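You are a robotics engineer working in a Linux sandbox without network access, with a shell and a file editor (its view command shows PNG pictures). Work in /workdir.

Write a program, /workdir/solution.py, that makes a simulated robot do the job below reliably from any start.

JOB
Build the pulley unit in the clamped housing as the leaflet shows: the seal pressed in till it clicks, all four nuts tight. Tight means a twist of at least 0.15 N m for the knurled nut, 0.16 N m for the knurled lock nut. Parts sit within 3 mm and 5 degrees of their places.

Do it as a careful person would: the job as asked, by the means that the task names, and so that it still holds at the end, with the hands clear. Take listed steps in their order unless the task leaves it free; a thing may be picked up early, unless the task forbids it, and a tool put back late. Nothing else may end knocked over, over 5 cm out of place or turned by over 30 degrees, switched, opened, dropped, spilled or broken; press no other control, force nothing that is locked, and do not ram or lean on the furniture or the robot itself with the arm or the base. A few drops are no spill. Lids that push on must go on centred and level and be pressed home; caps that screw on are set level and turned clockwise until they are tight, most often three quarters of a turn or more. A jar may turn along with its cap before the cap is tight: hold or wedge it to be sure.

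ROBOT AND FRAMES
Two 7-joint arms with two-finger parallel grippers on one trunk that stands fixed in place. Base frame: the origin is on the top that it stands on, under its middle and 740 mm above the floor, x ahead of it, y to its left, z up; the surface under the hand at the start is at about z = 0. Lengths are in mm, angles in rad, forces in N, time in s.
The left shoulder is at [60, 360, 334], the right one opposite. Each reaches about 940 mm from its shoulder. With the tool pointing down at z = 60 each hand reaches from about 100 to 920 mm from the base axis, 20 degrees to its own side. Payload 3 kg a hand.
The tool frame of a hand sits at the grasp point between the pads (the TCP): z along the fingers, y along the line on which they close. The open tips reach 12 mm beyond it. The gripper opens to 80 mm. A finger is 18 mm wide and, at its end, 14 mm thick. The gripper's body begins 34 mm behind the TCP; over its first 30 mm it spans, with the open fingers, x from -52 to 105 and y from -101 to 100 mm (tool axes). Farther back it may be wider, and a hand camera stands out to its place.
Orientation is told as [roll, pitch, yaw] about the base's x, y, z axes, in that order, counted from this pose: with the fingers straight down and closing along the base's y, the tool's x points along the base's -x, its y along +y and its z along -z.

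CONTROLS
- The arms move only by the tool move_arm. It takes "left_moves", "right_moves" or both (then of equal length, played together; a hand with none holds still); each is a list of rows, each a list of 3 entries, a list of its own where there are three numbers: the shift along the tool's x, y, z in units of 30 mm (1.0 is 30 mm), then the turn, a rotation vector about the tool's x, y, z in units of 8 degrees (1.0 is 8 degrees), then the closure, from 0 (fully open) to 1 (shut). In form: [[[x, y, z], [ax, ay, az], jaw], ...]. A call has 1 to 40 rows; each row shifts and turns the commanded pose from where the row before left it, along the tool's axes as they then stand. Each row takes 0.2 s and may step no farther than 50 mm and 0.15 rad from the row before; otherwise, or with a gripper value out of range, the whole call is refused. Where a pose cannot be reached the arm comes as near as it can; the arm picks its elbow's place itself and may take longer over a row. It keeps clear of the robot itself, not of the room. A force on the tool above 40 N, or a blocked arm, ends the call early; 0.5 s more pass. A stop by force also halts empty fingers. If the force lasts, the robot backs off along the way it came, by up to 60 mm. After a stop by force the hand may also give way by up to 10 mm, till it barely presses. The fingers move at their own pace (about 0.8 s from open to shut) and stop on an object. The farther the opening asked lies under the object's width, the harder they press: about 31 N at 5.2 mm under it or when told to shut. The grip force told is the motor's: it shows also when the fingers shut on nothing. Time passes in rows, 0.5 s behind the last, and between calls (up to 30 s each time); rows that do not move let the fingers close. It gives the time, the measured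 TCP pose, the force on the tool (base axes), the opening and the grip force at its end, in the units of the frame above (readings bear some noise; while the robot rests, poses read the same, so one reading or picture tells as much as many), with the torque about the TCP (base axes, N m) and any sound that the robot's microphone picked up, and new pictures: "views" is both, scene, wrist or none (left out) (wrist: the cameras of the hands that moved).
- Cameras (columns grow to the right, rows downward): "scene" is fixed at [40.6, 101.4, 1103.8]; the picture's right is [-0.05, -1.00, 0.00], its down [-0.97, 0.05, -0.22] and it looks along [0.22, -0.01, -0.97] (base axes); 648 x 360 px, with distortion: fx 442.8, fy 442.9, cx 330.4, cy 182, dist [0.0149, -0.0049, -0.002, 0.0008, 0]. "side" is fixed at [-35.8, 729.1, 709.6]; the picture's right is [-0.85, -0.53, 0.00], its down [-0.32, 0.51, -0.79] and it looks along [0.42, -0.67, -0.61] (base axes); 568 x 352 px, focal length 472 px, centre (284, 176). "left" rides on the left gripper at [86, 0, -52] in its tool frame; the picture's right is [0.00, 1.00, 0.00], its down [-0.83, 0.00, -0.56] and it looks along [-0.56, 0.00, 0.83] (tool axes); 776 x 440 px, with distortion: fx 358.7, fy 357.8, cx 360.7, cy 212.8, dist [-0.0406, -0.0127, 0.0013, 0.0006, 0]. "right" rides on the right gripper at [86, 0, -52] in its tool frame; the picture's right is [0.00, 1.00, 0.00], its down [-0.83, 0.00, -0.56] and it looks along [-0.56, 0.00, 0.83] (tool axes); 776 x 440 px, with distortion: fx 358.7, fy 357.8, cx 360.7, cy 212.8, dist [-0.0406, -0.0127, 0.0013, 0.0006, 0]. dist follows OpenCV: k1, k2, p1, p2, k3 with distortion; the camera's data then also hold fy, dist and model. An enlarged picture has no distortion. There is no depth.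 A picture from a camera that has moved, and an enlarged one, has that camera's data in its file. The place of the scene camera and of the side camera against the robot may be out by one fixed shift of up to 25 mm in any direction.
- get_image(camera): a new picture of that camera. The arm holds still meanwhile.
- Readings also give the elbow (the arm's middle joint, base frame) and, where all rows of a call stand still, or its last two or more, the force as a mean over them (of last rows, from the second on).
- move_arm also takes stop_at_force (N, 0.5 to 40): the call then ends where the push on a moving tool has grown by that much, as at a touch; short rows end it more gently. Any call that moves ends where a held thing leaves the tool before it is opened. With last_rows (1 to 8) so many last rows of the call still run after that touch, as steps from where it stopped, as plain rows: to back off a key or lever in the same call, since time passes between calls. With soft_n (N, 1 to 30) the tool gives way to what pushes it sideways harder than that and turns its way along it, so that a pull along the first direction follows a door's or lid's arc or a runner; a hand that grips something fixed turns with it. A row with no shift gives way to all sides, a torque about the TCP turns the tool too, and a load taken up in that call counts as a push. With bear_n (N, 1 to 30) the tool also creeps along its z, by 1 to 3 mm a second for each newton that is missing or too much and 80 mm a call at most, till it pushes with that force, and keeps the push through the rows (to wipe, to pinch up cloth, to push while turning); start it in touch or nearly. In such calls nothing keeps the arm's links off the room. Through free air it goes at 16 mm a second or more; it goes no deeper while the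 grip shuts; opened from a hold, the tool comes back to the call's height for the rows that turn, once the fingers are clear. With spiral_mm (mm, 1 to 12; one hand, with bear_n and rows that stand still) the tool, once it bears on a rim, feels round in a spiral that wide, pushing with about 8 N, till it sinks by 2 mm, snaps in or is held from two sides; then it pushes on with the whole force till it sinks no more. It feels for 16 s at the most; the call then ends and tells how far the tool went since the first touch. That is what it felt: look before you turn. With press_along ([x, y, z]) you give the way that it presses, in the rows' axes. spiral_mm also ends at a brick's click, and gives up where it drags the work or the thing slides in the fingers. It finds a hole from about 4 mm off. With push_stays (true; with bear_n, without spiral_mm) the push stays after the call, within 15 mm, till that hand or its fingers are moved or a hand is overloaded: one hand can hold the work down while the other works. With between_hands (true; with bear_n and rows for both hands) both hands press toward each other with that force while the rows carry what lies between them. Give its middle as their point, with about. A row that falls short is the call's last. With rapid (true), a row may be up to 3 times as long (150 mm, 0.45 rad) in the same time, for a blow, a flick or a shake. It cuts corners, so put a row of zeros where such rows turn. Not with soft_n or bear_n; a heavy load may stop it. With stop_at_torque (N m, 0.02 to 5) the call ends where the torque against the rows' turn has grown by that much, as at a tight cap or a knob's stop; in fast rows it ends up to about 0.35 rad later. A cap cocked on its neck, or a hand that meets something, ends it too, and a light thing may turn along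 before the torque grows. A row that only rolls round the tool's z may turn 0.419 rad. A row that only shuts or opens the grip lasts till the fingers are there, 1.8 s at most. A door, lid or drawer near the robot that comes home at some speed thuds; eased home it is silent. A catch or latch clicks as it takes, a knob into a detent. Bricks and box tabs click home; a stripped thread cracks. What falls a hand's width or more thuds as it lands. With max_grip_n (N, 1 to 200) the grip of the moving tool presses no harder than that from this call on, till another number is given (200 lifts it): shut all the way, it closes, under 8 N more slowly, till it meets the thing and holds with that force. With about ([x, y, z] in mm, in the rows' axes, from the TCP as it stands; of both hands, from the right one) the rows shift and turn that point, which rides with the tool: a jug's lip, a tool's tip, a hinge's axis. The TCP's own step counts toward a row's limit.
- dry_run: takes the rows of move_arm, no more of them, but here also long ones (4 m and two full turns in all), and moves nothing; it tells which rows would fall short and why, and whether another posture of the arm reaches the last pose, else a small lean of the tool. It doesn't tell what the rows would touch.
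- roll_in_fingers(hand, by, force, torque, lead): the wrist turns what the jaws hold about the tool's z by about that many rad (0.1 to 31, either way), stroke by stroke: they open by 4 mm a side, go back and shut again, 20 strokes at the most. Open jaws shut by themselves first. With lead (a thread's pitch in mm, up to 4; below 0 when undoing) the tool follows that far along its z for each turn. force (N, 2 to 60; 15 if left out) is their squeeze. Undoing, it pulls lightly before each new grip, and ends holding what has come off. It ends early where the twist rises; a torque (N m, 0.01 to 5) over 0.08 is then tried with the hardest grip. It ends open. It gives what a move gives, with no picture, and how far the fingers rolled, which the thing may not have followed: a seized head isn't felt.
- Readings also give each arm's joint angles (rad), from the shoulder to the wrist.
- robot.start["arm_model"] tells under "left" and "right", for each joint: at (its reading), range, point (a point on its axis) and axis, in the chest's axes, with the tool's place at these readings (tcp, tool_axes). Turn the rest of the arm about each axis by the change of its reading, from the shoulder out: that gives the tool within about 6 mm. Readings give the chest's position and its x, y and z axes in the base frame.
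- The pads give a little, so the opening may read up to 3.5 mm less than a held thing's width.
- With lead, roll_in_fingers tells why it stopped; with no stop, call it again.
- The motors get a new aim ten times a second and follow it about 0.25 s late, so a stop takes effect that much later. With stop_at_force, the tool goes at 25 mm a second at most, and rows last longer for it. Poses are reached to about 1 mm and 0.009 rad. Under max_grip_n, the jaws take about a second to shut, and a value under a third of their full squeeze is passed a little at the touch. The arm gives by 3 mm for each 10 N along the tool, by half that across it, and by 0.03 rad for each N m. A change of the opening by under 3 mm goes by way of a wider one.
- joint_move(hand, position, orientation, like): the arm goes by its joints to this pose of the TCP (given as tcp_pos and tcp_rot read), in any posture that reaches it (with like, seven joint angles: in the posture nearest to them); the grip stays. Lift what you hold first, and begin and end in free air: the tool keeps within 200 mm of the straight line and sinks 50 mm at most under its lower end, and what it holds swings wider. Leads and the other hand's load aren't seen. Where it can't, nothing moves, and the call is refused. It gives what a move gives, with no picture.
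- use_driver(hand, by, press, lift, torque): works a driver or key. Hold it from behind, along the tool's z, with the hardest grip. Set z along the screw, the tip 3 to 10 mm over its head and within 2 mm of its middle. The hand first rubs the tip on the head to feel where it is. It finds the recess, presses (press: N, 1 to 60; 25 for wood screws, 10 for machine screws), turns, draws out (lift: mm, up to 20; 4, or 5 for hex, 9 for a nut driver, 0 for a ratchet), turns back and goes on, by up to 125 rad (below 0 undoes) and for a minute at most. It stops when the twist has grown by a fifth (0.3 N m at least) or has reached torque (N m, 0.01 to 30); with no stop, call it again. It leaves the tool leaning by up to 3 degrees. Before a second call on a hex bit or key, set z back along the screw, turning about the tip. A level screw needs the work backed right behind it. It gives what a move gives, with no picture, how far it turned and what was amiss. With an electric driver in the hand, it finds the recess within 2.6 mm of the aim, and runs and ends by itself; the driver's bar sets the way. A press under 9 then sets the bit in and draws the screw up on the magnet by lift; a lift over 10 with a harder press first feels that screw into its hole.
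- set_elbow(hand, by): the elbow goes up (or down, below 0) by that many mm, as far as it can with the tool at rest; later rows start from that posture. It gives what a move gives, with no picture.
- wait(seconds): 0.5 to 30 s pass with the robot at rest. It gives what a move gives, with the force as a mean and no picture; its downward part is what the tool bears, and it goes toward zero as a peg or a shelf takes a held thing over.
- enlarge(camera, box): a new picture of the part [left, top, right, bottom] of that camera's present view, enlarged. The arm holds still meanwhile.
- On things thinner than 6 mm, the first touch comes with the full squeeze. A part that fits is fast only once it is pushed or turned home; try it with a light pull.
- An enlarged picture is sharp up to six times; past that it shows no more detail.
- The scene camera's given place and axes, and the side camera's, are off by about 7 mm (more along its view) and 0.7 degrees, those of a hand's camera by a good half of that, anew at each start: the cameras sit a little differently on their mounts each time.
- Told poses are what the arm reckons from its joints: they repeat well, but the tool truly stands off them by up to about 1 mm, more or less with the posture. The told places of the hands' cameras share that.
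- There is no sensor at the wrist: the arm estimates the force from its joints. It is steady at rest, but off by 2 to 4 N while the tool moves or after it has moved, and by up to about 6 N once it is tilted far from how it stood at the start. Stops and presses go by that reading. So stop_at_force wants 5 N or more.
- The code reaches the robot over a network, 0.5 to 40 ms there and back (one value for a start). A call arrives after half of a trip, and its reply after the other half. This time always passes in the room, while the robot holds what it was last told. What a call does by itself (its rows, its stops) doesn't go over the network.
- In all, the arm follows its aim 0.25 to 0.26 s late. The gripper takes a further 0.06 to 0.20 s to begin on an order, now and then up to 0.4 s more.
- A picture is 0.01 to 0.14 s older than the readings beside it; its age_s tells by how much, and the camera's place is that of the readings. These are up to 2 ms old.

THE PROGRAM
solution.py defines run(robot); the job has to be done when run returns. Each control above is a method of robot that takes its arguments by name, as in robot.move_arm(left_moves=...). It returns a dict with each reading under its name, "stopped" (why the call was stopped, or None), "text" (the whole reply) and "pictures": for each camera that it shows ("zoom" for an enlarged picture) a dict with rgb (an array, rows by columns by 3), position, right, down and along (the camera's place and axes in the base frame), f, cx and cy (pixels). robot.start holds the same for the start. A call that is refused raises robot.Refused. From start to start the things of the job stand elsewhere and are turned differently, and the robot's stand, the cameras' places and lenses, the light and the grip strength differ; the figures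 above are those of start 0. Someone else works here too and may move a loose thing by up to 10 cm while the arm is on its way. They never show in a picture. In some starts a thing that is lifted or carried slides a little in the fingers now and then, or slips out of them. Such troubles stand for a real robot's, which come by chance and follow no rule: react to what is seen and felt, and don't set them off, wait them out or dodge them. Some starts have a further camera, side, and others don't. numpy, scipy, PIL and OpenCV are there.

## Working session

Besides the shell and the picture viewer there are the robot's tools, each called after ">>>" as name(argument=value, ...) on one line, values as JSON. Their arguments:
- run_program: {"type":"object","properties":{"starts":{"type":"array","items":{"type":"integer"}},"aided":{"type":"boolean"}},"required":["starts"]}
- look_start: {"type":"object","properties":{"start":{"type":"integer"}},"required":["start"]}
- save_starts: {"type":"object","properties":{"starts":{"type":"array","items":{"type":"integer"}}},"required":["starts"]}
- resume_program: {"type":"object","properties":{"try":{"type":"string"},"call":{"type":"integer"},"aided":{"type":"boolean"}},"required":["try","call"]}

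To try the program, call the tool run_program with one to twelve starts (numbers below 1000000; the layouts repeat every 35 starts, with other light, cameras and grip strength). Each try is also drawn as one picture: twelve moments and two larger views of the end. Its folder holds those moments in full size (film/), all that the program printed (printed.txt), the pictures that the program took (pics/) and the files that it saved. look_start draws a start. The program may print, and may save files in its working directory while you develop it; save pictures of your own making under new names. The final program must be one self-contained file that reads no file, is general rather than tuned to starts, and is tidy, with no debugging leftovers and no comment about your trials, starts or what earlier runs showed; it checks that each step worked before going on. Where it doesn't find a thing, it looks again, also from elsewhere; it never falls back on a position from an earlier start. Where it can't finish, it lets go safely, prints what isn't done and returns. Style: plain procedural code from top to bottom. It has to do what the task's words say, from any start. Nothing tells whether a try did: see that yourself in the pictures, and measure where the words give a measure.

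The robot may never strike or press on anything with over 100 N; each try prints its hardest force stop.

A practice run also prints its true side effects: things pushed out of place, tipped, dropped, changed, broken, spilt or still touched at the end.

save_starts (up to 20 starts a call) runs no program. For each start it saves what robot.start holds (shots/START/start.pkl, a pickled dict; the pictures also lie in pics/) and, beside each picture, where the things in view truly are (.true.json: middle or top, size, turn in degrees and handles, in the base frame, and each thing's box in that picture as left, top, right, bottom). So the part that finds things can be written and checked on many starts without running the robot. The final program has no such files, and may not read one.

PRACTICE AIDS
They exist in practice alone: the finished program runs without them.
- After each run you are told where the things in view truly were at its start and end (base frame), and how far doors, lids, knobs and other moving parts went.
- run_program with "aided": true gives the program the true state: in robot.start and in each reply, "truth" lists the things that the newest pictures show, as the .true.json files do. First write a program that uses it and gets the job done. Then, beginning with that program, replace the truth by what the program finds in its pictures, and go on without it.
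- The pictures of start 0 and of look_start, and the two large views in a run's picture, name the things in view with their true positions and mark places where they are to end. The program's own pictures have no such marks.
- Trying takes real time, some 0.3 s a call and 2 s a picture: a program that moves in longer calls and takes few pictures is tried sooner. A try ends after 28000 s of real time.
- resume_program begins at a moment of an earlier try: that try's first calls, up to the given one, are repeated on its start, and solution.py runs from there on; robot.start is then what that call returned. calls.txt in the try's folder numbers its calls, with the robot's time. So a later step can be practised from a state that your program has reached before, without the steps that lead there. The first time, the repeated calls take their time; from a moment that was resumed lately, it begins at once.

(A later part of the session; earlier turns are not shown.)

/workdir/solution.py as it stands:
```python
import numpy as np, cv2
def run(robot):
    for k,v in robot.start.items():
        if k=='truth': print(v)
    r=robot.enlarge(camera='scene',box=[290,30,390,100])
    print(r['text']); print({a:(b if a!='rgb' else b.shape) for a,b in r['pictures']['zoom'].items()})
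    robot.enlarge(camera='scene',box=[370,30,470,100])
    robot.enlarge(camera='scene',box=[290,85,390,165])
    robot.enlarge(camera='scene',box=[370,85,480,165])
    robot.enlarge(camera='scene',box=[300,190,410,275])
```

View /workdir/tmp/m9.png

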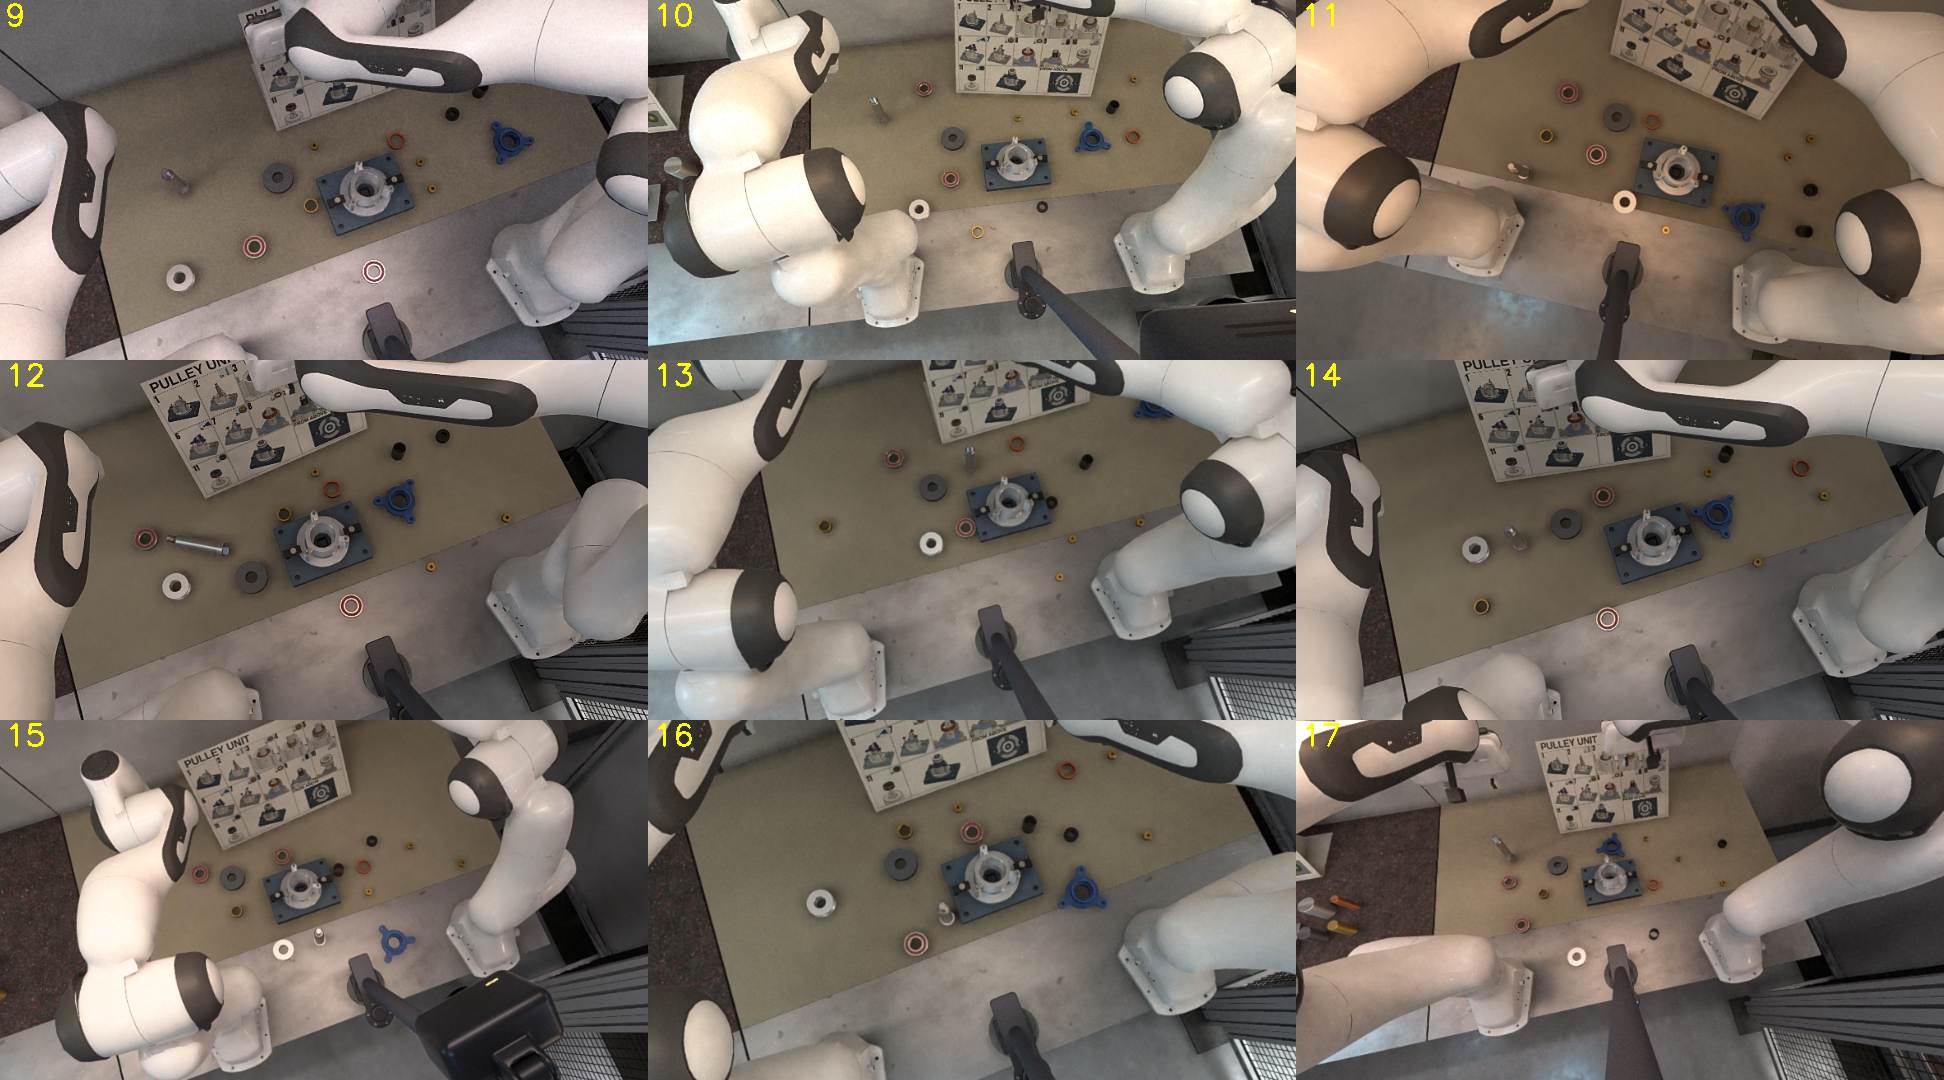

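View /workdir/tmp/m18.png

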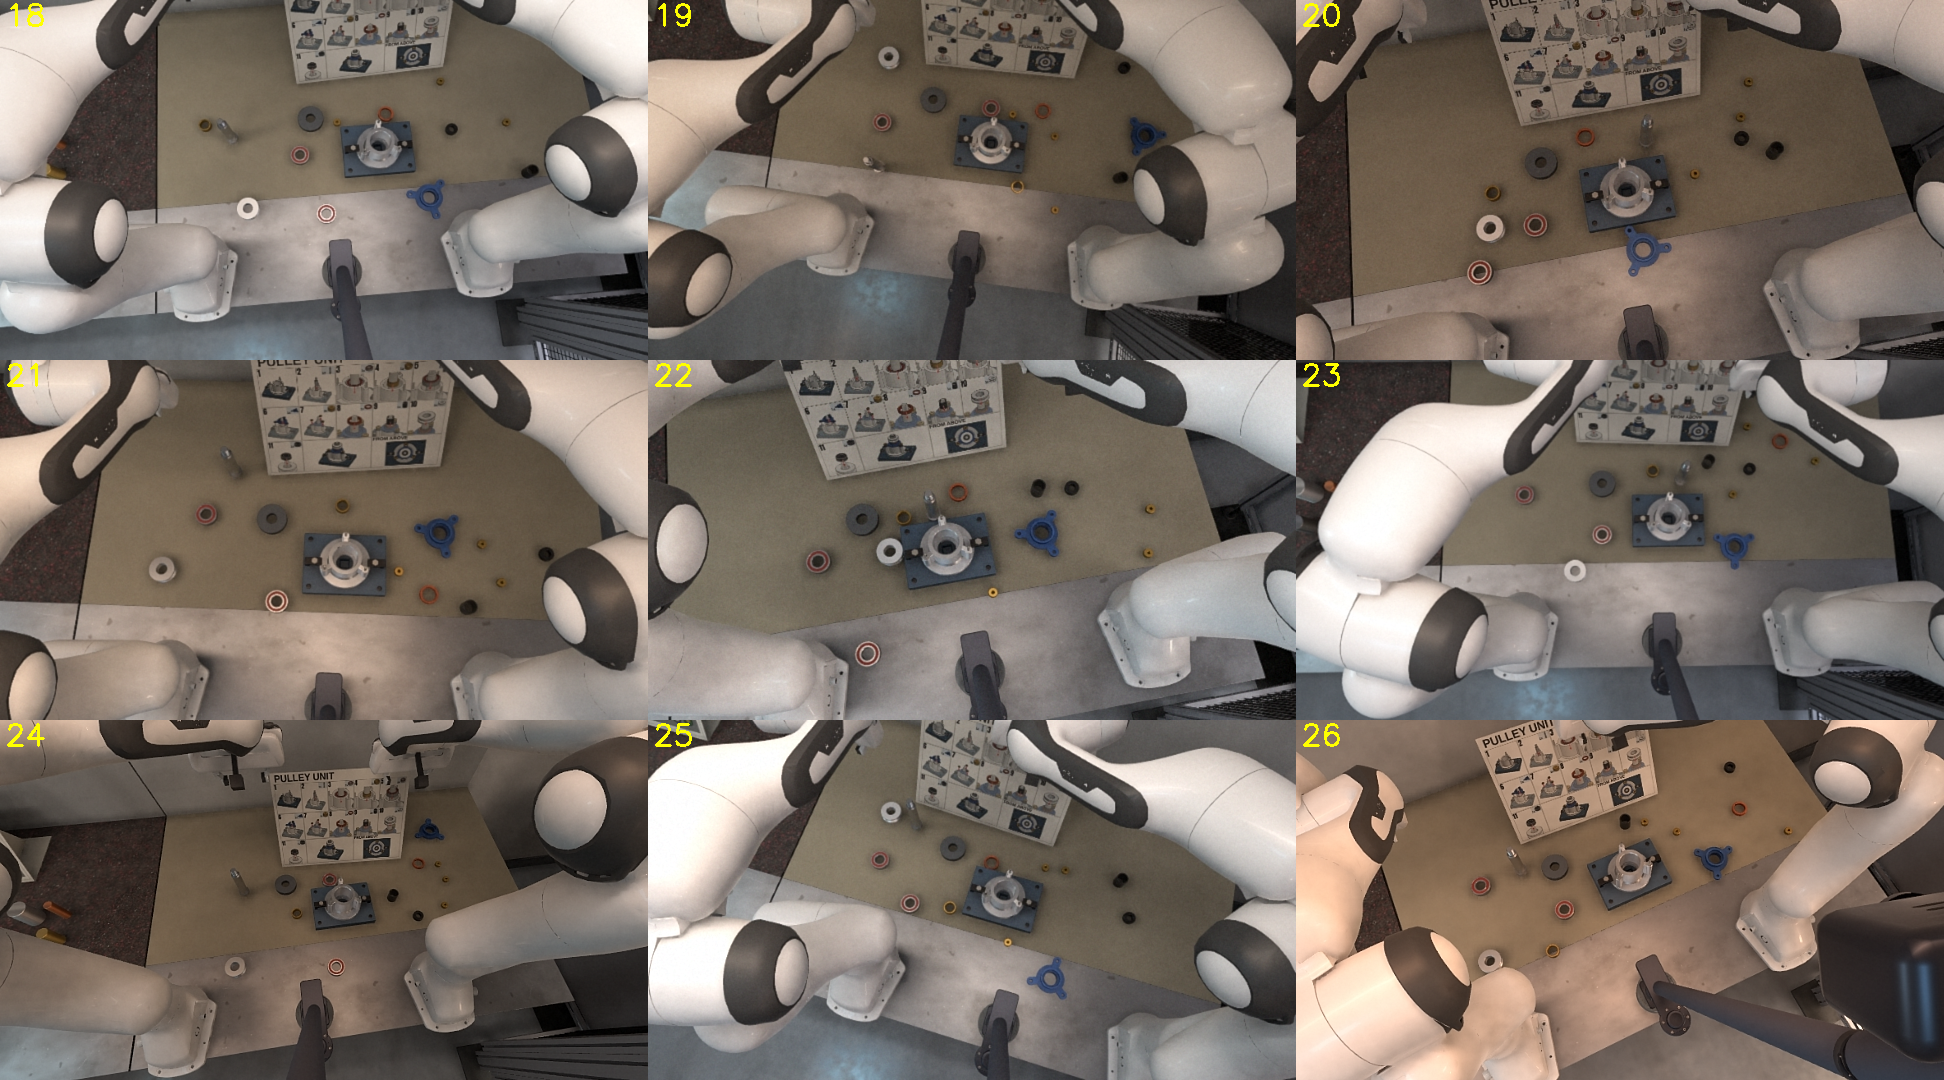

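View /workdir/tmp/m27.png

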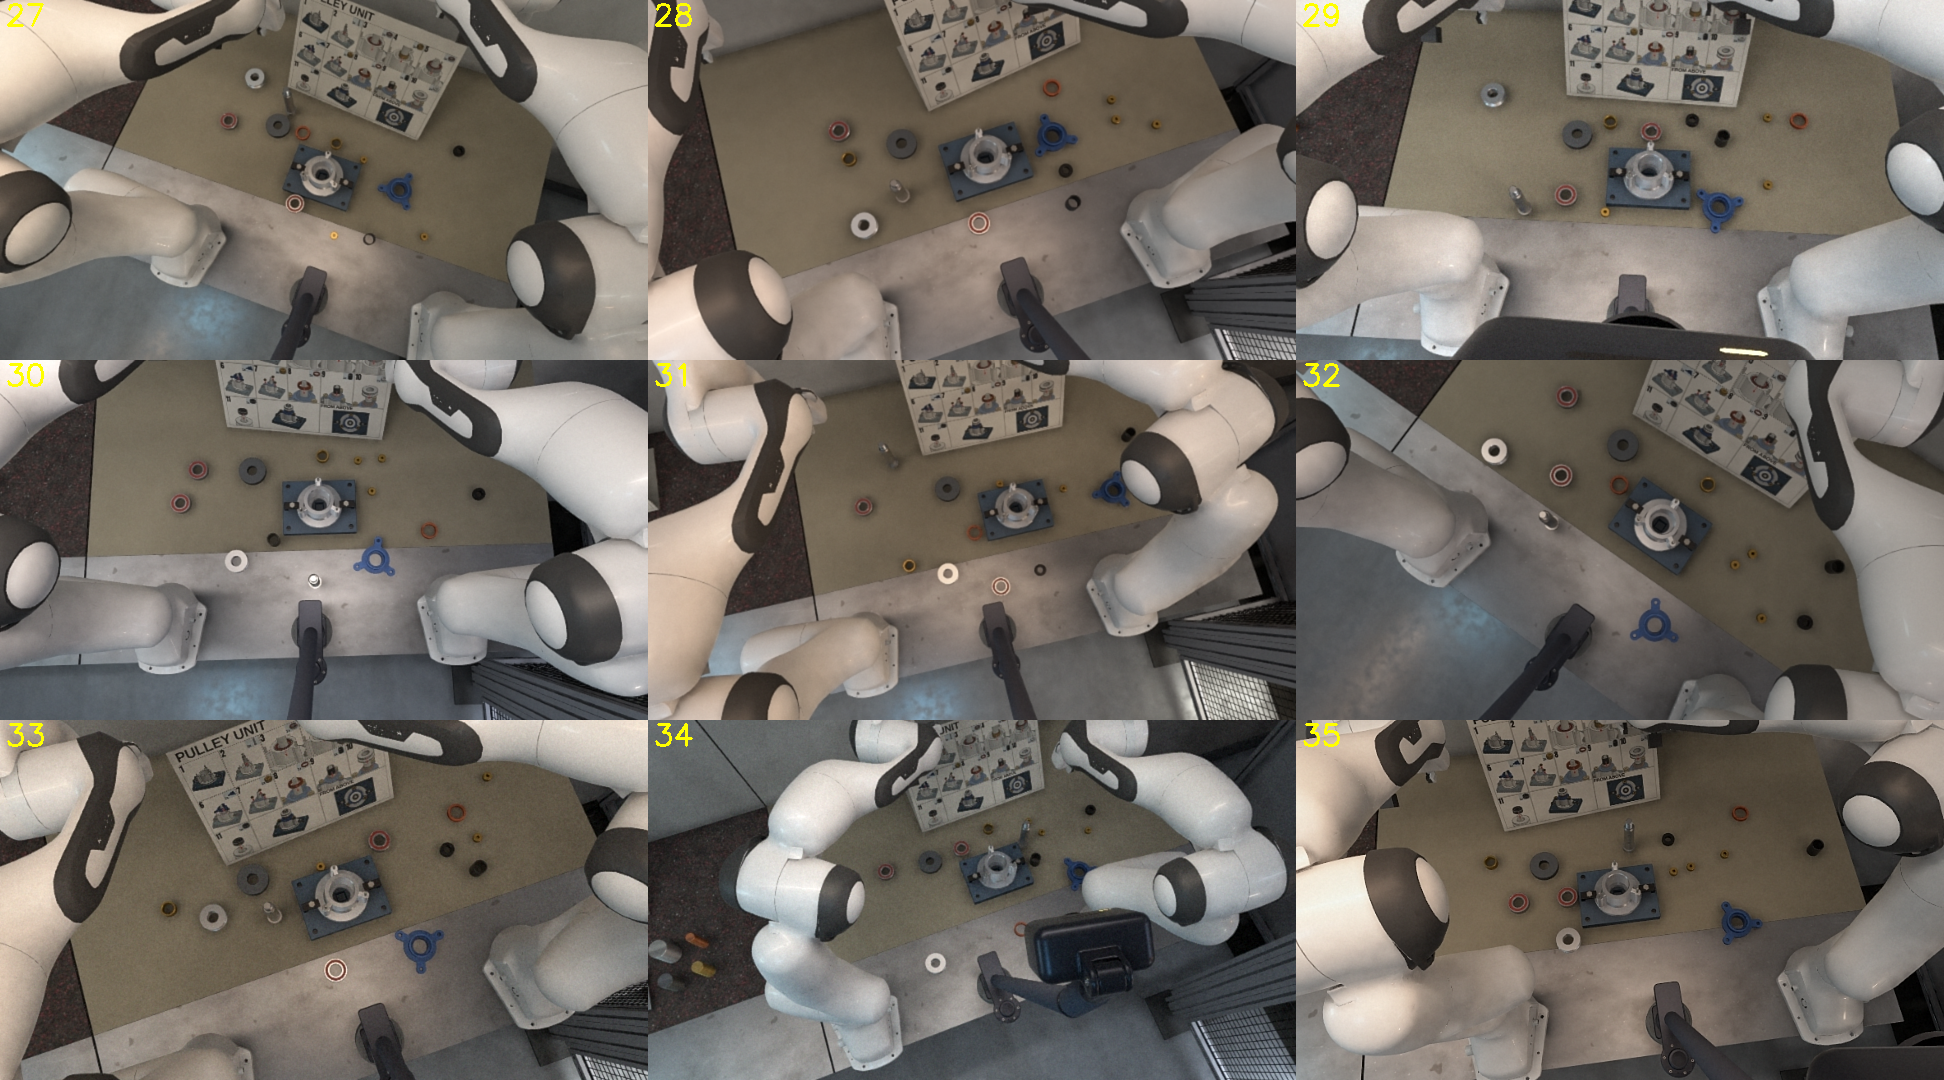

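```bash
cd /workdir; mkdir -p dev; cat > dev/base.py <<'E'
import numpy as np, cv2, pickle, time
from scipy.spatial.transform import Rotation as Rot
R0=np.diag([-1.,1,-1])
S={}
def init(robot):
    S['robot']=robot; S['last']=robot.start
    S['jaw']={h:1-robot.start[h+'_width']/80 if robot.start[h+'_grasp_force']<2 else 1.0 for h in('left','right')}
def call(name,**k):
    r=getattr(S['robot'],name)(**k)
    if 'left_tcp_pos' in r or 'right_tcp_pos' in r: S['last']={**S['last'],**r}
    return r
def pose(h):
    r=S['last']
    return np.array(r[h+'_tcp_pos']),Rot.from_euler('xyz',r[h+'_tcp_rot']).as_matrix()@R0
def rot(yaw,pitch=0,roll=0):
    return Rot.from_euler('xyz',[roll,pitch,yaw],degrees=True).as_matrix()@R0
def rows_to(p0,R0_,p1,R1,jaw,step=40,turn=0.13):
    rv=Rot.from_matrix(R0_.T@R1).as_rotvec()
    n=max(1,int(np.ceil(max(np.linalg.norm(p1-p0)/step,np.linalg.norm(rv)/turn))))
    out=[];R=R0_
    for i in range(n):
        out.append([list(map(float,R.T@(p1-p0)/n/30)),list(map(float,rv/n/np.radians(8))),float(jaw)])
        R=R@Rot.from_rotvec(rv/n).as_matrix()
    return out
def go(h,p=None,R=None,width=None,step=40,**k):
    p0,Ra=pose(h)
    p=p0 if p is None else np.array(p,float); R=Ra if R is None else R
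    if width is not None: S['jaw'][h]=1-width/80
    rows=rows_to(p0,Ra,p,R,min(1,max(0,S['jaw'][h])),step)
    for i in range(0,len(rows),40):
        r=call('move_arm',**{h+'_moves':rows[i:i+40]},**k)
        if r['stopped']: break
    q,Q=pose(h)
    print(h,'go',np.round(p,1),'err',np.round(q-p,1),np.round(Rot.from_matrix(Q@R.T).as_rotvec(),3),'F',r[h+'_ft_force'],'T',r[h+'_ft_torque'],'w',r[h+'_width'],r[h+'_grasp_force'],r['stopped'] or '')
    return r
CAM=np.array([86.,0,-52]); CAMZ=np.array([-0.5624,0,0.8268])
def view(h,target,dist,yaw,elev=90):
    """camera looks at target from dist, elev degrees above the horizontal"""
    R=rot(yaw,(elev-55.8))
    c=np.array(target,float)-dist*(R@CAMZ)
    return go(h,c-R@CAM,R)
def zoom(h,k,u=360.7,v=212.8):
    w,hh=776/k/2,440/k/2
    return call('enlarge',camera=h,box=[u-w,v-hh,u+w,v+hh])['pictures']['zoom']
E
cat > dev/mk.sh <<'E'
#!/bin/bash
cat /workdir/dev/base.py - > /workdir/solution.py
E
chmod +x dev/mk.sh
dev/mk.sh <<'E'
def run(robot):
    init(robot)
    go('right',[450,-400,350],rot(0))
    H=np.array([310,20,60.])
    view('left',[413,287,14],230,-36,90)
    print(S['last']['text'])
    call('get_image',camera='left'); zoom('left',2)
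    view('left',H,260,0,90)
    call('get_image',camera='left'); zoom('left',2.5);zoom('left',6)
    call('get_image',camera='scene');call('get_image',camera='side')
    view('left',H,300,-90,50)
    call('get_image',camera='left'); zoom('left',2.5)
    print(S['last']['text'])
E
```

```text
(no output)
```

>>> run_program(starts=[12])

```text
start 12: the program ran to its end; ended at 10 s after 13 calls; force stops 0; side effects: none; picture: runs/004_start12/film.png
truly, at the start (base frame, mm): shaft middle [413.0, 287.0, 14.0], turned -36.0 degrees; ball bearing middle [161.0, 16.0, 8.0], turned 7.0 degrees; ball bearing middle [469.0, 394.0, 8.0], turned -34.0 degrees; brass spacer middle [411.0, 82.0, 8.0], turned -85.0 degrees; blue cover middle [350.0, -166.0, 12.0], turned -22.0 degrees; black sleeve middle [458.0, -221.0, 18.0], turned 124.0 degrees; belt pulley middle [340.0, 361.0, 10.0], turned 164.0 degrees; knurled nut middle [221.0, -391.0, 6.0], turned -142.0 degrees; knurled nut middle [483.0, -21.0, 6.0], turned 147.0 degrees; knurled nut middle [178.0, -183.0, 6.0], turned -46.0 degrees; shaft seal middle [431.0, -44.0, 5.0], turned -87.0 degrees; knurled lock nut middle [459.0, -338.0, 7.0], turned -173.0 degrees; leaflet middle [625.0, 38.0, 133.0], turned -86.0 degrees; shaft holder middle [300.0, 199.0, 8.0], turned -76.0 degrees
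truly, at the end (base frame, mm): shaft middle [413.0, 287.0, 14.0], turned -36.0 degrees; ball bearing middle [161.0, 16.0, 8.0], turned 7.0 degrees; ball bearing middle [469.0, 394.0, 8.0], turned -34.0 degrees; brass spacer middle [411.0, 82.0, 8.0], turned -85.0 degrees; blue cover middle [350.0, -166.0, 12.0], turned -22.0 degrees; black sleeve middle [458.0, -221.0, 18.0], turned 124.0 degrees; belt pulley middle [340.0, 361.0, 10.0], turned 164.0 degrees; knurled nut middle [221.0, -391.0, 6.0], turned -142.0 degrees; knurled nut middle [483.0, -21.0, 6.0], turned 147.0 degrees; knurled nut middle [178.0, -183.0, 6.0], turned -46.0 degrees; shaft seal middle [431.0, -44.0, 5.0], turned -87.0 degrees; knurled lock nut middle [459.0, -338.0, 7.0], turned -173.0 degrees; shaft holder middle [300.0, 199.0, 8.0], turned -76.0 degrees; leaflet middle [625.0, 38.0, 133.0], turned -86.0 degrees
right go [ 450. -400.  350.] err [-0.6 -0.4 -0.6] [ 0.003 -0.002  0.002] F [0.2, 0.5, -0.9] T [-0.04, 0.09, -0.05] w 80.0 0.1 
left go [446.8 262.4 152.6] err [-0.1 -0.2  0.1] [ 0.004  0.002 -0.003] F [-1.9, -1.2, -1.6] T [0.37, 0.2, -0.01] w 80.0 0.0 
t: 4.5
left_tcp_pos: [446.7, 262.2, 152.7]
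left_tcp_rot: [0.002, 0.601, -0.63]
left_ft_force: [-1.9, -1.2, -1.6]
left_ft_torque: [0.37, 0.2, -0.01]
left_width: 80.0
left_grasp_force: 0.0
left_joint angles: [0.072, 0.192, 0.253, 2.309, -0.227, 1.239, -0.157]
left_elbow: [196.9, 328.9, 629.2]
right_tcp_pos: [449.6, -399.9, 349.5]
right_tcp_rot: [0.0, -0.002, 0.0]
right_ft_force: [-0.3, 0.5, 0.5]
right_ft_torque: [-0.03, -0.06, 0.01]
right_width: 80.0
right_grasp_force: 0.1
right_joint angles: [0.571, -0.606, -0.599, 2.508, -0.356, 1.175, 0.201]
right_elbow: [-18.9, -466.1, 632.9]
left joints allow a turn about the tool's z of: [3.491, -2.269]
chest position: [-0.0, 0.1, 334.1]
chest axes: [[1.0, 0.0, 0.0], [0.0, 1.0, 0.0], [0.0, 0.0, 1.0]]
left go [351.8  20.  228.6] err [0.7 0.3 1.3] [ 0.002 -0.007  0.006] F [-2.4, -0.8, -2.1] T [0.16, 0.05, -0.1] w 80.0 0.0 
left go [310.  122.1 246.7] err [ 0.8 -0.1 -1.4] [-0.005  0.003 -0.009] F [-0.8, -0.2, -0.1] T [-0.05, -0.12, 0.0] w 80.0 0.0 
t: 10.3
left_tcp_pos: [310.8, 122.0, 245.3]
left_tcp_rot: [-0.003, -0.106, -1.579]
left_ft_force: [-0.8, -0.2, -0.1]
left_ft_torque: [-0.05, -0.12, 0.0]
left_width: 80.0
left_grasp_force: 0.0
left_joint angles: [0.497, -0.559, 0.26, 2.857, 0.312, 0.785, -1.073]
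left_elbow: [-38.0, 389.0, 644.0]
right_tcp_pos: [449.6, -399.8, 349.5]
right_tcp_rot: [0.0, -0.002, 0.0]
right_ft_force: [-0.4, 0.1, 0.2]
right_ft_torque: [0.13, 0.02, 0.11]
right_width: 80.0
right_grasp_force: 0.0
right_joint angles: [0.571, -0.606, -0.599, 2.508, -0.354, 1.175, 0.201]
right_elbow: [-18.9, -466.1, 632.9]
left joints allow a turn about the tool's z of: [3.665, -3.665]
chest position: [-0.0, 0.1, 334.1]
chest axes: [[1.0, 0.0001, 0.0], [-0.0001, 1.0, 0.0], [0.0, 0.0, 1.0]]
```

```bash
cd /workdir; cat > dev/mont.py <<'E'
import sys,cv2,numpy as np,os
# mont.py out cols width files...
out,cols,w=sys.argv[1],int(sys.argv[2]),int(sys.argv[3])
ims=[]
for f in sys.argv[4:]:
    im=cv2.imread(f); h=int(w*440/776)
    s=min(w/im.shape[1],h/im.shape[0])
    im=cv2.resize(im,None,fx=s,fy=s,interpolation=cv2.INTER_CUBIC if s>1 else cv2.INTER_AREA)
    c=np.zeros((h,w,3),np.uint8); c[:min(h,im.shape[0]),:min(w,im.shape[1])]=im[:h,:w]
    cv2.putText(c,os.path.basename(f)[:-4],(4,16),0,.55,(0,255,255),1)
    ims.append(c)
while len(ims)%cols: ims.append(ims[0]*0)
cv2.imwrite(out,np.vstack([np.hstack(ims[i:i+cols]) for i in range(0,len(ims),cols)]))
E
ls runs/004_start12/pics/*.png; python3 dev/mont.py tmp/a.png 2 900 $(ls runs/004_start12/pics/*.png | grep -v 000_ | grep -v scene )
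```

```text
runs/004_start12/pics/000_left.png
runs/004_start12/pics/000_right.png
runs/004_start12/pics/000_scene.png
runs/004_start12/pics/000_side.png
runs/004_start12/pics/003_left.png
runs/004_start12/pics/004_zoom.png
runs/004_start12/pics/007_left.png
runs/004_start12/pics/008_zoom.png
runs/004_start12/pics/009_zoom.png
runs/004_start12/pics/010_scene.png
runs/004_start12/pics/011_side.png
runs/004_start12/pics/013_left.png
runs/004_start12/pics/014_zoom.png
```

View /workdir/tmp/a.png

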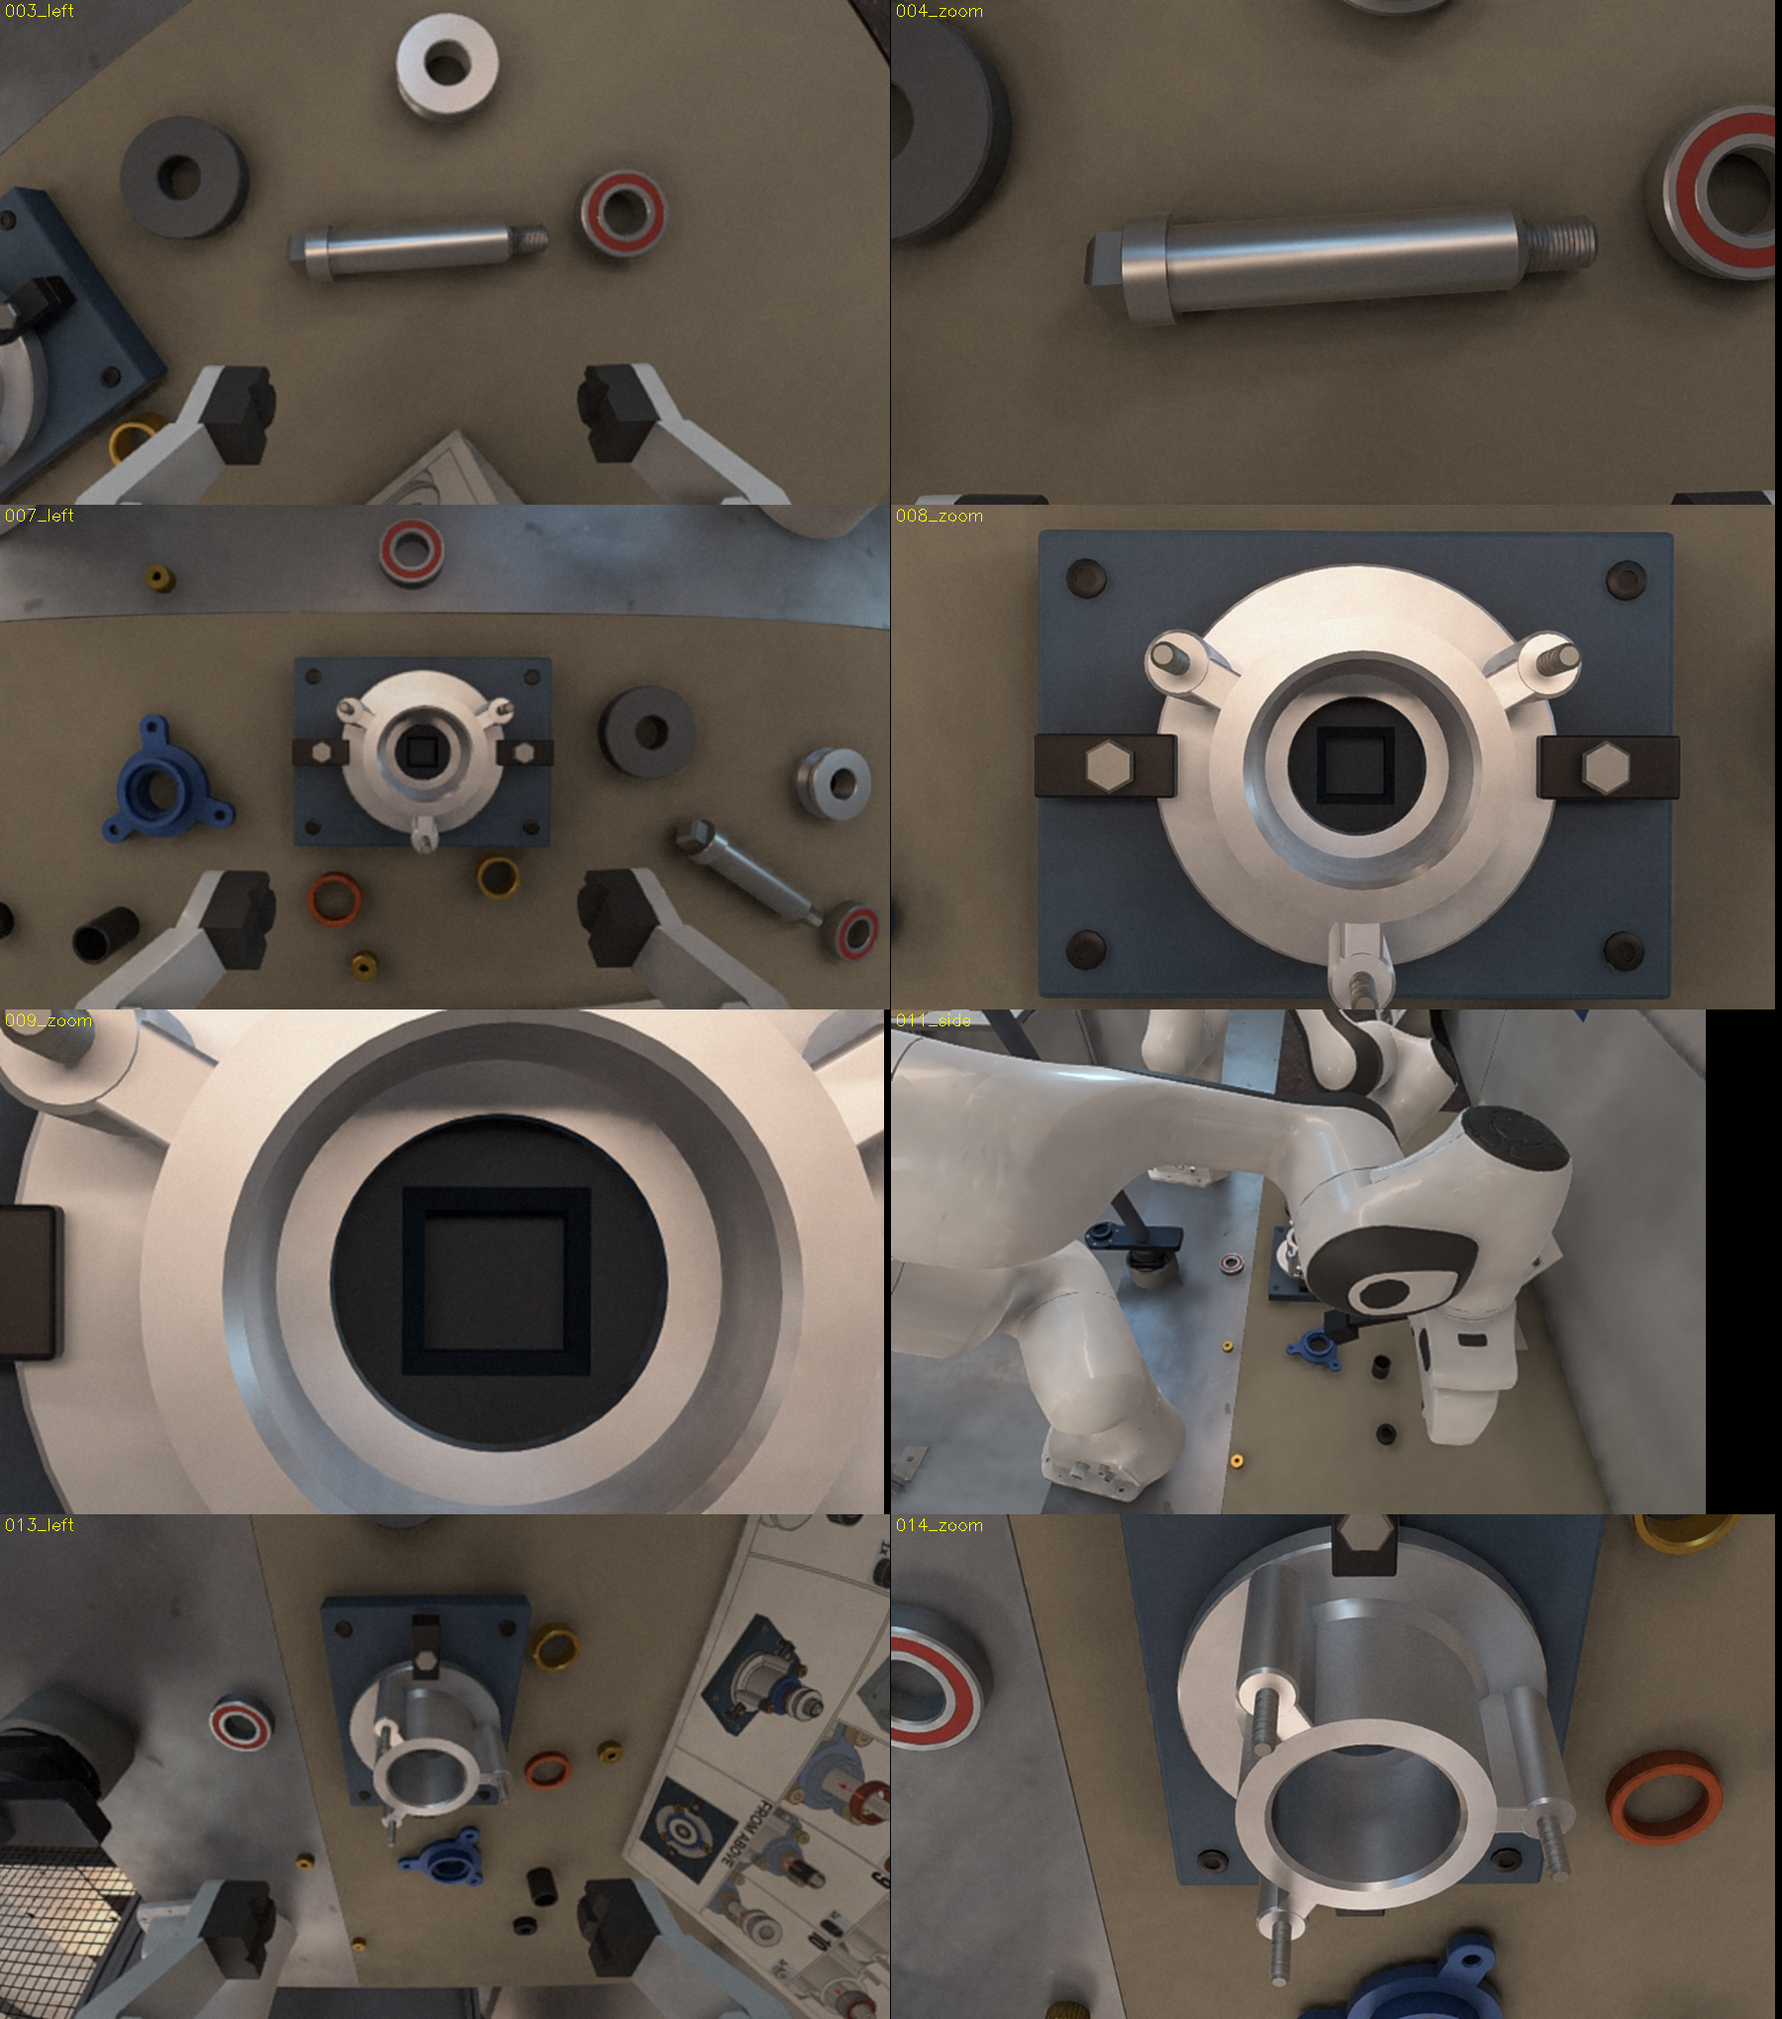

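```bash
cd /workdir; dev/mk.sh <<'E'
def run(robot):
    init(robot)
    T={}
    for t in robot.start['truth']: T.setdefault(t['name'],[]).append(t['centre'])
    log=[]
    def shot(tag,h,k):
        p=zoom(h,k); log.append((tag,h,pose(h),p))
    go('right',[450,-400,350],rot(0))
    H=np.array([300,0,70.])
    for yaw,el,d in [(0,90,230),(-60,90,230),(-120,90,230),(-180,90,230),(-90,60,260),(-135,60,260),(-45,60,260),(-90,20,260)]:
        view('left',H,d,yaw,el); shot('H','left',2.2)
    go('left',[350,300,300],rot(-45))
    for n in ['ball bearing','belt pulley','shaft holder','shaft']:
        c=T[n][-1]
        for yaw,el,d in [(-45,90,200),(-45,45,200)]:
            view('left',c,d,yaw,el); shot(n,'left',2 if n=='shaft' else 4)
    go('left',[350,250,300],rot(0))
    view('right',[350,250,330],330,90,0+10); shot('hand','right',1.3)
    go('left',[350,250,300],rot(-90)); shot('hand','right',1.3)
    go('left',[350,250,300],rot(-90),width=20); shot('hand','right',1.3); shot('hand','left',1)
    go('left',[350,450,300],rot(0))
    go('right',[350,-300,300],rot(0))
    for n in ['blue cover','black sleeve','knurled nut','knurled lock nut','shaft seal','brass spacer']:
        c=T[n][0]
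        for yaw,el,d in [(45,90,200),(45,55,220)]:
            view('right',c,d,yaw,el); shot(n,'right',2.5 if n=='blue cover' else 5)
    pickle.dump(log,open('geo12.pkl','wb'))
E
```

```text
(no output)
```

>>> run_program(starts=[12], aided=true)

```text
start 12: the program crashed; ended at 51 s after 42 calls; force stops 0; side effects: none; picture: runs/005_start12/film.png
truly, at the start (base frame, mm): shaft middle [413.0, 287.0, 14.0], turned -36.0 degrees; ball bearing middle [161.0, 16.0, 8.0], turned 7.0 degrees; ball bearing middle [469.0, 394.0, 8.0], turned -34.0 degrees; brass spacer middle [411.0, 82.0, 8.0], turned -85.0 degrees; blue cover middle [350.0, -166.0, 12.0], turned -22.0 degrees; black sleeve middle [458.0, -221.0, 18.0], turned 124.0 degrees; belt pulley middle [340.0, 361.0, 10.0], turned 164.0 degrees; knurled nut middle [221.0, -391.0, 6.0], turned -142.0 degrees; knurled nut middle [483.0, -21.0, 6.0], turned 147.0 degrees; knurled nut middle [178.0, -183.0, 6.0], turned -46.0 degrees; shaft seal middle [431.0, -44.0, 5.0], turned -87.0 degrees; knurled lock nut middle [459.0, -338.0, 7.0], turned -173.0 degrees; leaflet middle [625.0, 38.0, 133.0], turned -86.0 degrees; shaft holder middle [300.0, 199.0, 8.0], turned -76.0 degrees
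truly, at the end (base frame, mm): shaft middle [413.0, 287.0, 14.0], turned -36.0 degrees; ball bearing middle [161.0, 16.0, 8.0], turned 7.0 degrees; ball bearing middle [469.0, 394.0, 8.0], turned -34.0 degrees; brass spacer middle [411.0, 82.0, 8.0], turned -85.0 degrees; blue cover middle [350.0, -166.0, 12.0], turned -22.0 degrees; black sleeve middle [458.0, -221.0, 18.0], turned 124.0 degrees; belt pulley middle [340.0, 361.0, 10.0], turned 164.0 degrees; knurled nut middle [221.0, -391.0, 6.0], turned -142.0 degrees; knurled nut middle [483.0, -21.0, 6.0], turned 147.0 degrees; knurled nut middle [178.0, -183.0, 6.0], turned -46.0 degrees; shaft seal middle [431.0, -44.0, 5.0], turned -87.0 degrees; knurled lock nut middle [459.0, -338.0, 7.0], turned -173.0 degrees; shaft holder middle [300.0, 199.0, 8.0], turned -76.0 degrees; leaflet middle [625.0, 38.0, 133.0], turned -86.0 degrees
-0.9] T [0.28, -0.02, -0.07] w 80.0 0.0 
left go [435.6 427.4 114.4] err [-0.3 -0.5  0.5] [ 0.002 -0.002  0.004] F [-0.7, -0.8, -2.0] T [0.16, -0.07, 0.1] w 80.0 0.0 
left go [369.6 331.4 118.6] err [-1.2  1.2  0.3] [ 0.004 -0.001 -0.004] F [-0.8, -1.7, -2.1] T [0.56, 0.19, -0.14] w 80.0 0.0 
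left go [306.6 394.4 116.4] err [ 14.9 -14.6  -0.5] [ 0.124  0.128 -0.001] F [0.3, 0.7, -1.4] T [0.07, 0.06, 0.07] w 80.0 0.1 
left go [329.6 169.4 116.6] err [ 0.7 -0.   0.3] [ 0.002 -0.002  0.002] F [-0.6, -1.7, -1.1] T [0.41, 0.12, -0.15] w 80.0 0.0 
left go [266.6 232.4 114.4] err [ 14.4 -13.7   0.2] [0.12  0.123 0.003] F [-1.7, 0.0, 0.8] T [0.06, -0.01, -0.04] w 80.0 0.1 
left go [442.6 257.4 122.6] err [-111.7  -26.6   -5.3] [-0.303 -0.296  0.   ] F [-1.7, -1.1, -1.2] T [-0.01, -0.23, 0.08] w 80.0 0.0 
left go [379.6 320.4 120.4] err [-0.4  0.9  0.6] [ 0.002 -0.003 -0.003] F [-0.1, -0.1, -0.4] T [0.0, -0.15, 0.11] w 80.0 0.1 
left go [350. 250. 300.] err [ 0.4 -0.5 -0.5] [ 0.    -0.002  0.005] F [-1.7, 0.2, -1.8] T [0.1, 0.06, -0.1] w 80.0 0.0 
right go [350.   22.2 412.6] err [-0.1  0.5  0.4] [-0.003 -0.     0.001] F [-0.7, -0.1, -1.9] T [0.18, 0.04, -0.03] w 80.0 0.2 
left go [350. 250. 300.] err [ 1.1 -0.6 -0.1] [-0.002  0.005 -0.001] F [-0.3, 0.5, -1.3] T [-0.09, 0.03, 0.1] w 80.0 0.1 
left go [350. 250. 300.] err [-0.4 -0.5 -0.2] [-0.    -0.005 -0.   ] F [-1.0, 0.3, -0.4] T [0.08, -0.15, 0.09] w 20.0 0.0 
Traceback (most recent call last):
  File "solution.py", line 64, in run
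    go('left',[350,250,300],rot(-90),width=20); shot('hand','right',1.3); shot('hand','left',1)
                                                                          ~~~~^^^^^^^^^^^^^^^^^
  File "solution.py", line 51, in shot
    p=zoom(h,k); log.append((tag,h,pose(h),p))
  File "solution.py", line 44, in zoom
    return call('enlarge',camera=h,box=[u-w,v-hh,u+w,v+hh])['pictures']['zoom']
           ~~~~^^^^^^^^^^^^^^^^^^^^^^^^^^^^^^^^^^^^^^^^^^^^
  File "solution.py", line 9, in call
    r=getattr(S['robot'],name)(**k)
Refused: -27.30000000000001 is not a number from 0 to 776
```

```bash
cd /workdir; cat runs/005_start12/printed.txt | head -30; F=($(ls runs/005_start12/pics/*zoom.png)); python3 dev/mont.py tmp/a.png 2 900 ${F[@]:0:8};  python3 dev/mont.py tmp/b.png 3 660 ${F[@]:8}
```

```text
right go [ 450. -400.  350.] err [-0.5 -0.4 -0.8] [ 0.003 -0.002  0.002] F [0.3, 0.9, -0.8] T [-0.09, 0.08, -0.05] w 80.0 0.1 
left go [341.8   0.  208.6] err [-0.  -0.3 -0.6] [ 0.002 -0.002 -0.001] F [-0.6, 0.1, -1.1] T [0.02, 0.1, 0.0] w 80.0 0.0 
left go [320.9 -36.2 208.6] err [0.4 0.2 0.5] [ 0.003  0.002 -0.002] F [-0.9, -1.5, -2.4] T [0.5, -0.01, -0.04] w 80.0 0.0 
left go [279.1 -36.2 208.6] err [-0.5  0.8 -0.6] [ 0.    -0.004 -0.001] F [0.8, -2.5, -3.1] T [0.61, 0.03, 0.13] w 80.0 0.1 
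left go [258.2  -0.  208.6] err [ 0.2 -1.4  0.8] [-0.002 -0.     0.004] F [0.5, -0.4, -2.0] T [0.09, -0.08, 0.05] w 80.0 0.1 
left go [300.   48.1 236.9] err [0.6 0.9 0.2] [-0.005  0.007  0.003] F [-0.8, 0.7, -1.0] T [-0.11, -0.04, -0.18] w 80.0 0.1 
left go [334.   34.  236.9] err [ 0.2 -0.3 -0.3] [ 0.006 -0.006 -0.005] F [-1.7, 0.3, -1.1] T [-0.22, -0.04, -0.12] w 80.0 0.3 
left go [266.   34.  236.9] err [-0.6  0.1 -0.4] [-0.     0.003  0.002] F [-0.4, -1.0, -2.0] T [0.24, 0.08, -0.05] w 80.0 0.2 
left go [300.  144.2 166.9] err [ 0.3 -0.5  0.3] [-0.005  0.004 -0.006] F [-1.1, 1.3, 0.4] T [-0.12, -0.07, 0.09] w 80.0 0.2 
left go [350. 300. 300.] err [-0.9  0.9  0.3] [-0.001 -0.001  0.008] F [-0.6, -1.7, 0.1] T [0.24, -0.12, 0.0] w 80.0 0.1 
left go [498.6 364.4 116.6] err [ 0.3 -0.5  0.2] [ 0.003  0.003 -0.006] F [-1.8, -2.1, -0.9] T [0.28, -0.02, -0.07] w 80.0 0.0 
left go [435.6 427.4 114.4] err [-0.3 -0.5  0.5] [ 0.002 -0.002  0.004] F [-0.7, -0.8, -2.0] T [0.16, -0.07, 0.1] w 80.0 0.0 
left go [369.6 331.4 118.6] err [-1.2  1.2  0.3] [ 0.004 -0.001 -0.004] F [-0.8, -1.7, -2.1] T [0.56, 0.19, -0.14] w 80.0 0.0 
left go [306.6 394.4 116.4] err [ 14.9 -14.6  -0.5] [ 0.124  0.128 -0.001] F [0.3, 0.7, -1.4] T [0.07, 0.06, 0.07] w 80.0 0.1 
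left go [329.6 169.4 116.6] err [ 0.7 -0.   0.3] [ 0.002 -0.002  0.002] F [-0.6, -1.7, -1.1] T [0.41, 0.12, -0.15] w 80.0 0.0 
left go [266.6 232.4 114.4] err [ 14.4 -13.7   0.2] [0.12  0.123 0.003] F [-1.7, 0.0, 0.8] T [0.06, -0.01, -0.04] w 80.0 0.1 
left go [442.6 257.4 122.6] err [-111.7  -26.6   -5.3] [-0.303 -0.296  0.   ] F [-1.7, -1.1, -1.2] T [-0.01, -0.23, 0.08] w 80.0 0.0 
left go [379.6 320.4 120.4] err [-0.4  0.9  0.6] [ 0.002 -0.003 -0.003] F [-0.1, -0.1, -0.4] T [0.0, -0.15, 0.11] w 80.0 0.1 
left go [350. 250. 300.] err [ 0.4 -0.5 -0.5] [ 0.    -0.002  0.005] F [-1.7, 0.2, -1.8] T [0.1, 0.06, -0.1] w 80.0 0.0 
right go [350.   22.2 412.6] err [-0.1  0.5  0.4] [-0.003 -0.     0.001] F [-0.7, -0.1, -1.9] T [0.18, 0.04, -0.03] w 80.0 0.2 
left go [350. 250. 300.] err [ 1.1 -0.6 -0.1] [-0.002  0.005 -0.001] F [-0.3, 0.5, -1.3] T [-0.09, 0.03, 0.1] w 80.0 0.1 
left go [350. 250. 300.] err [-0.4 -0.5 -0.2] [-0.    -0.005 -0.   ] F [-1.0, 0.3, -0.4] T [0.08, -0.15, 0.09] w 20.0 0.0 
Traceback (most recent call last):
  File "solution.py", line 64, in run
    go('left',[350,250,300],rot(-90),width=20); shot('hand','right',1.3); shot('hand','left',1)
                                                                          ~~~~^^^^^^^^^^^^^^^^^
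```

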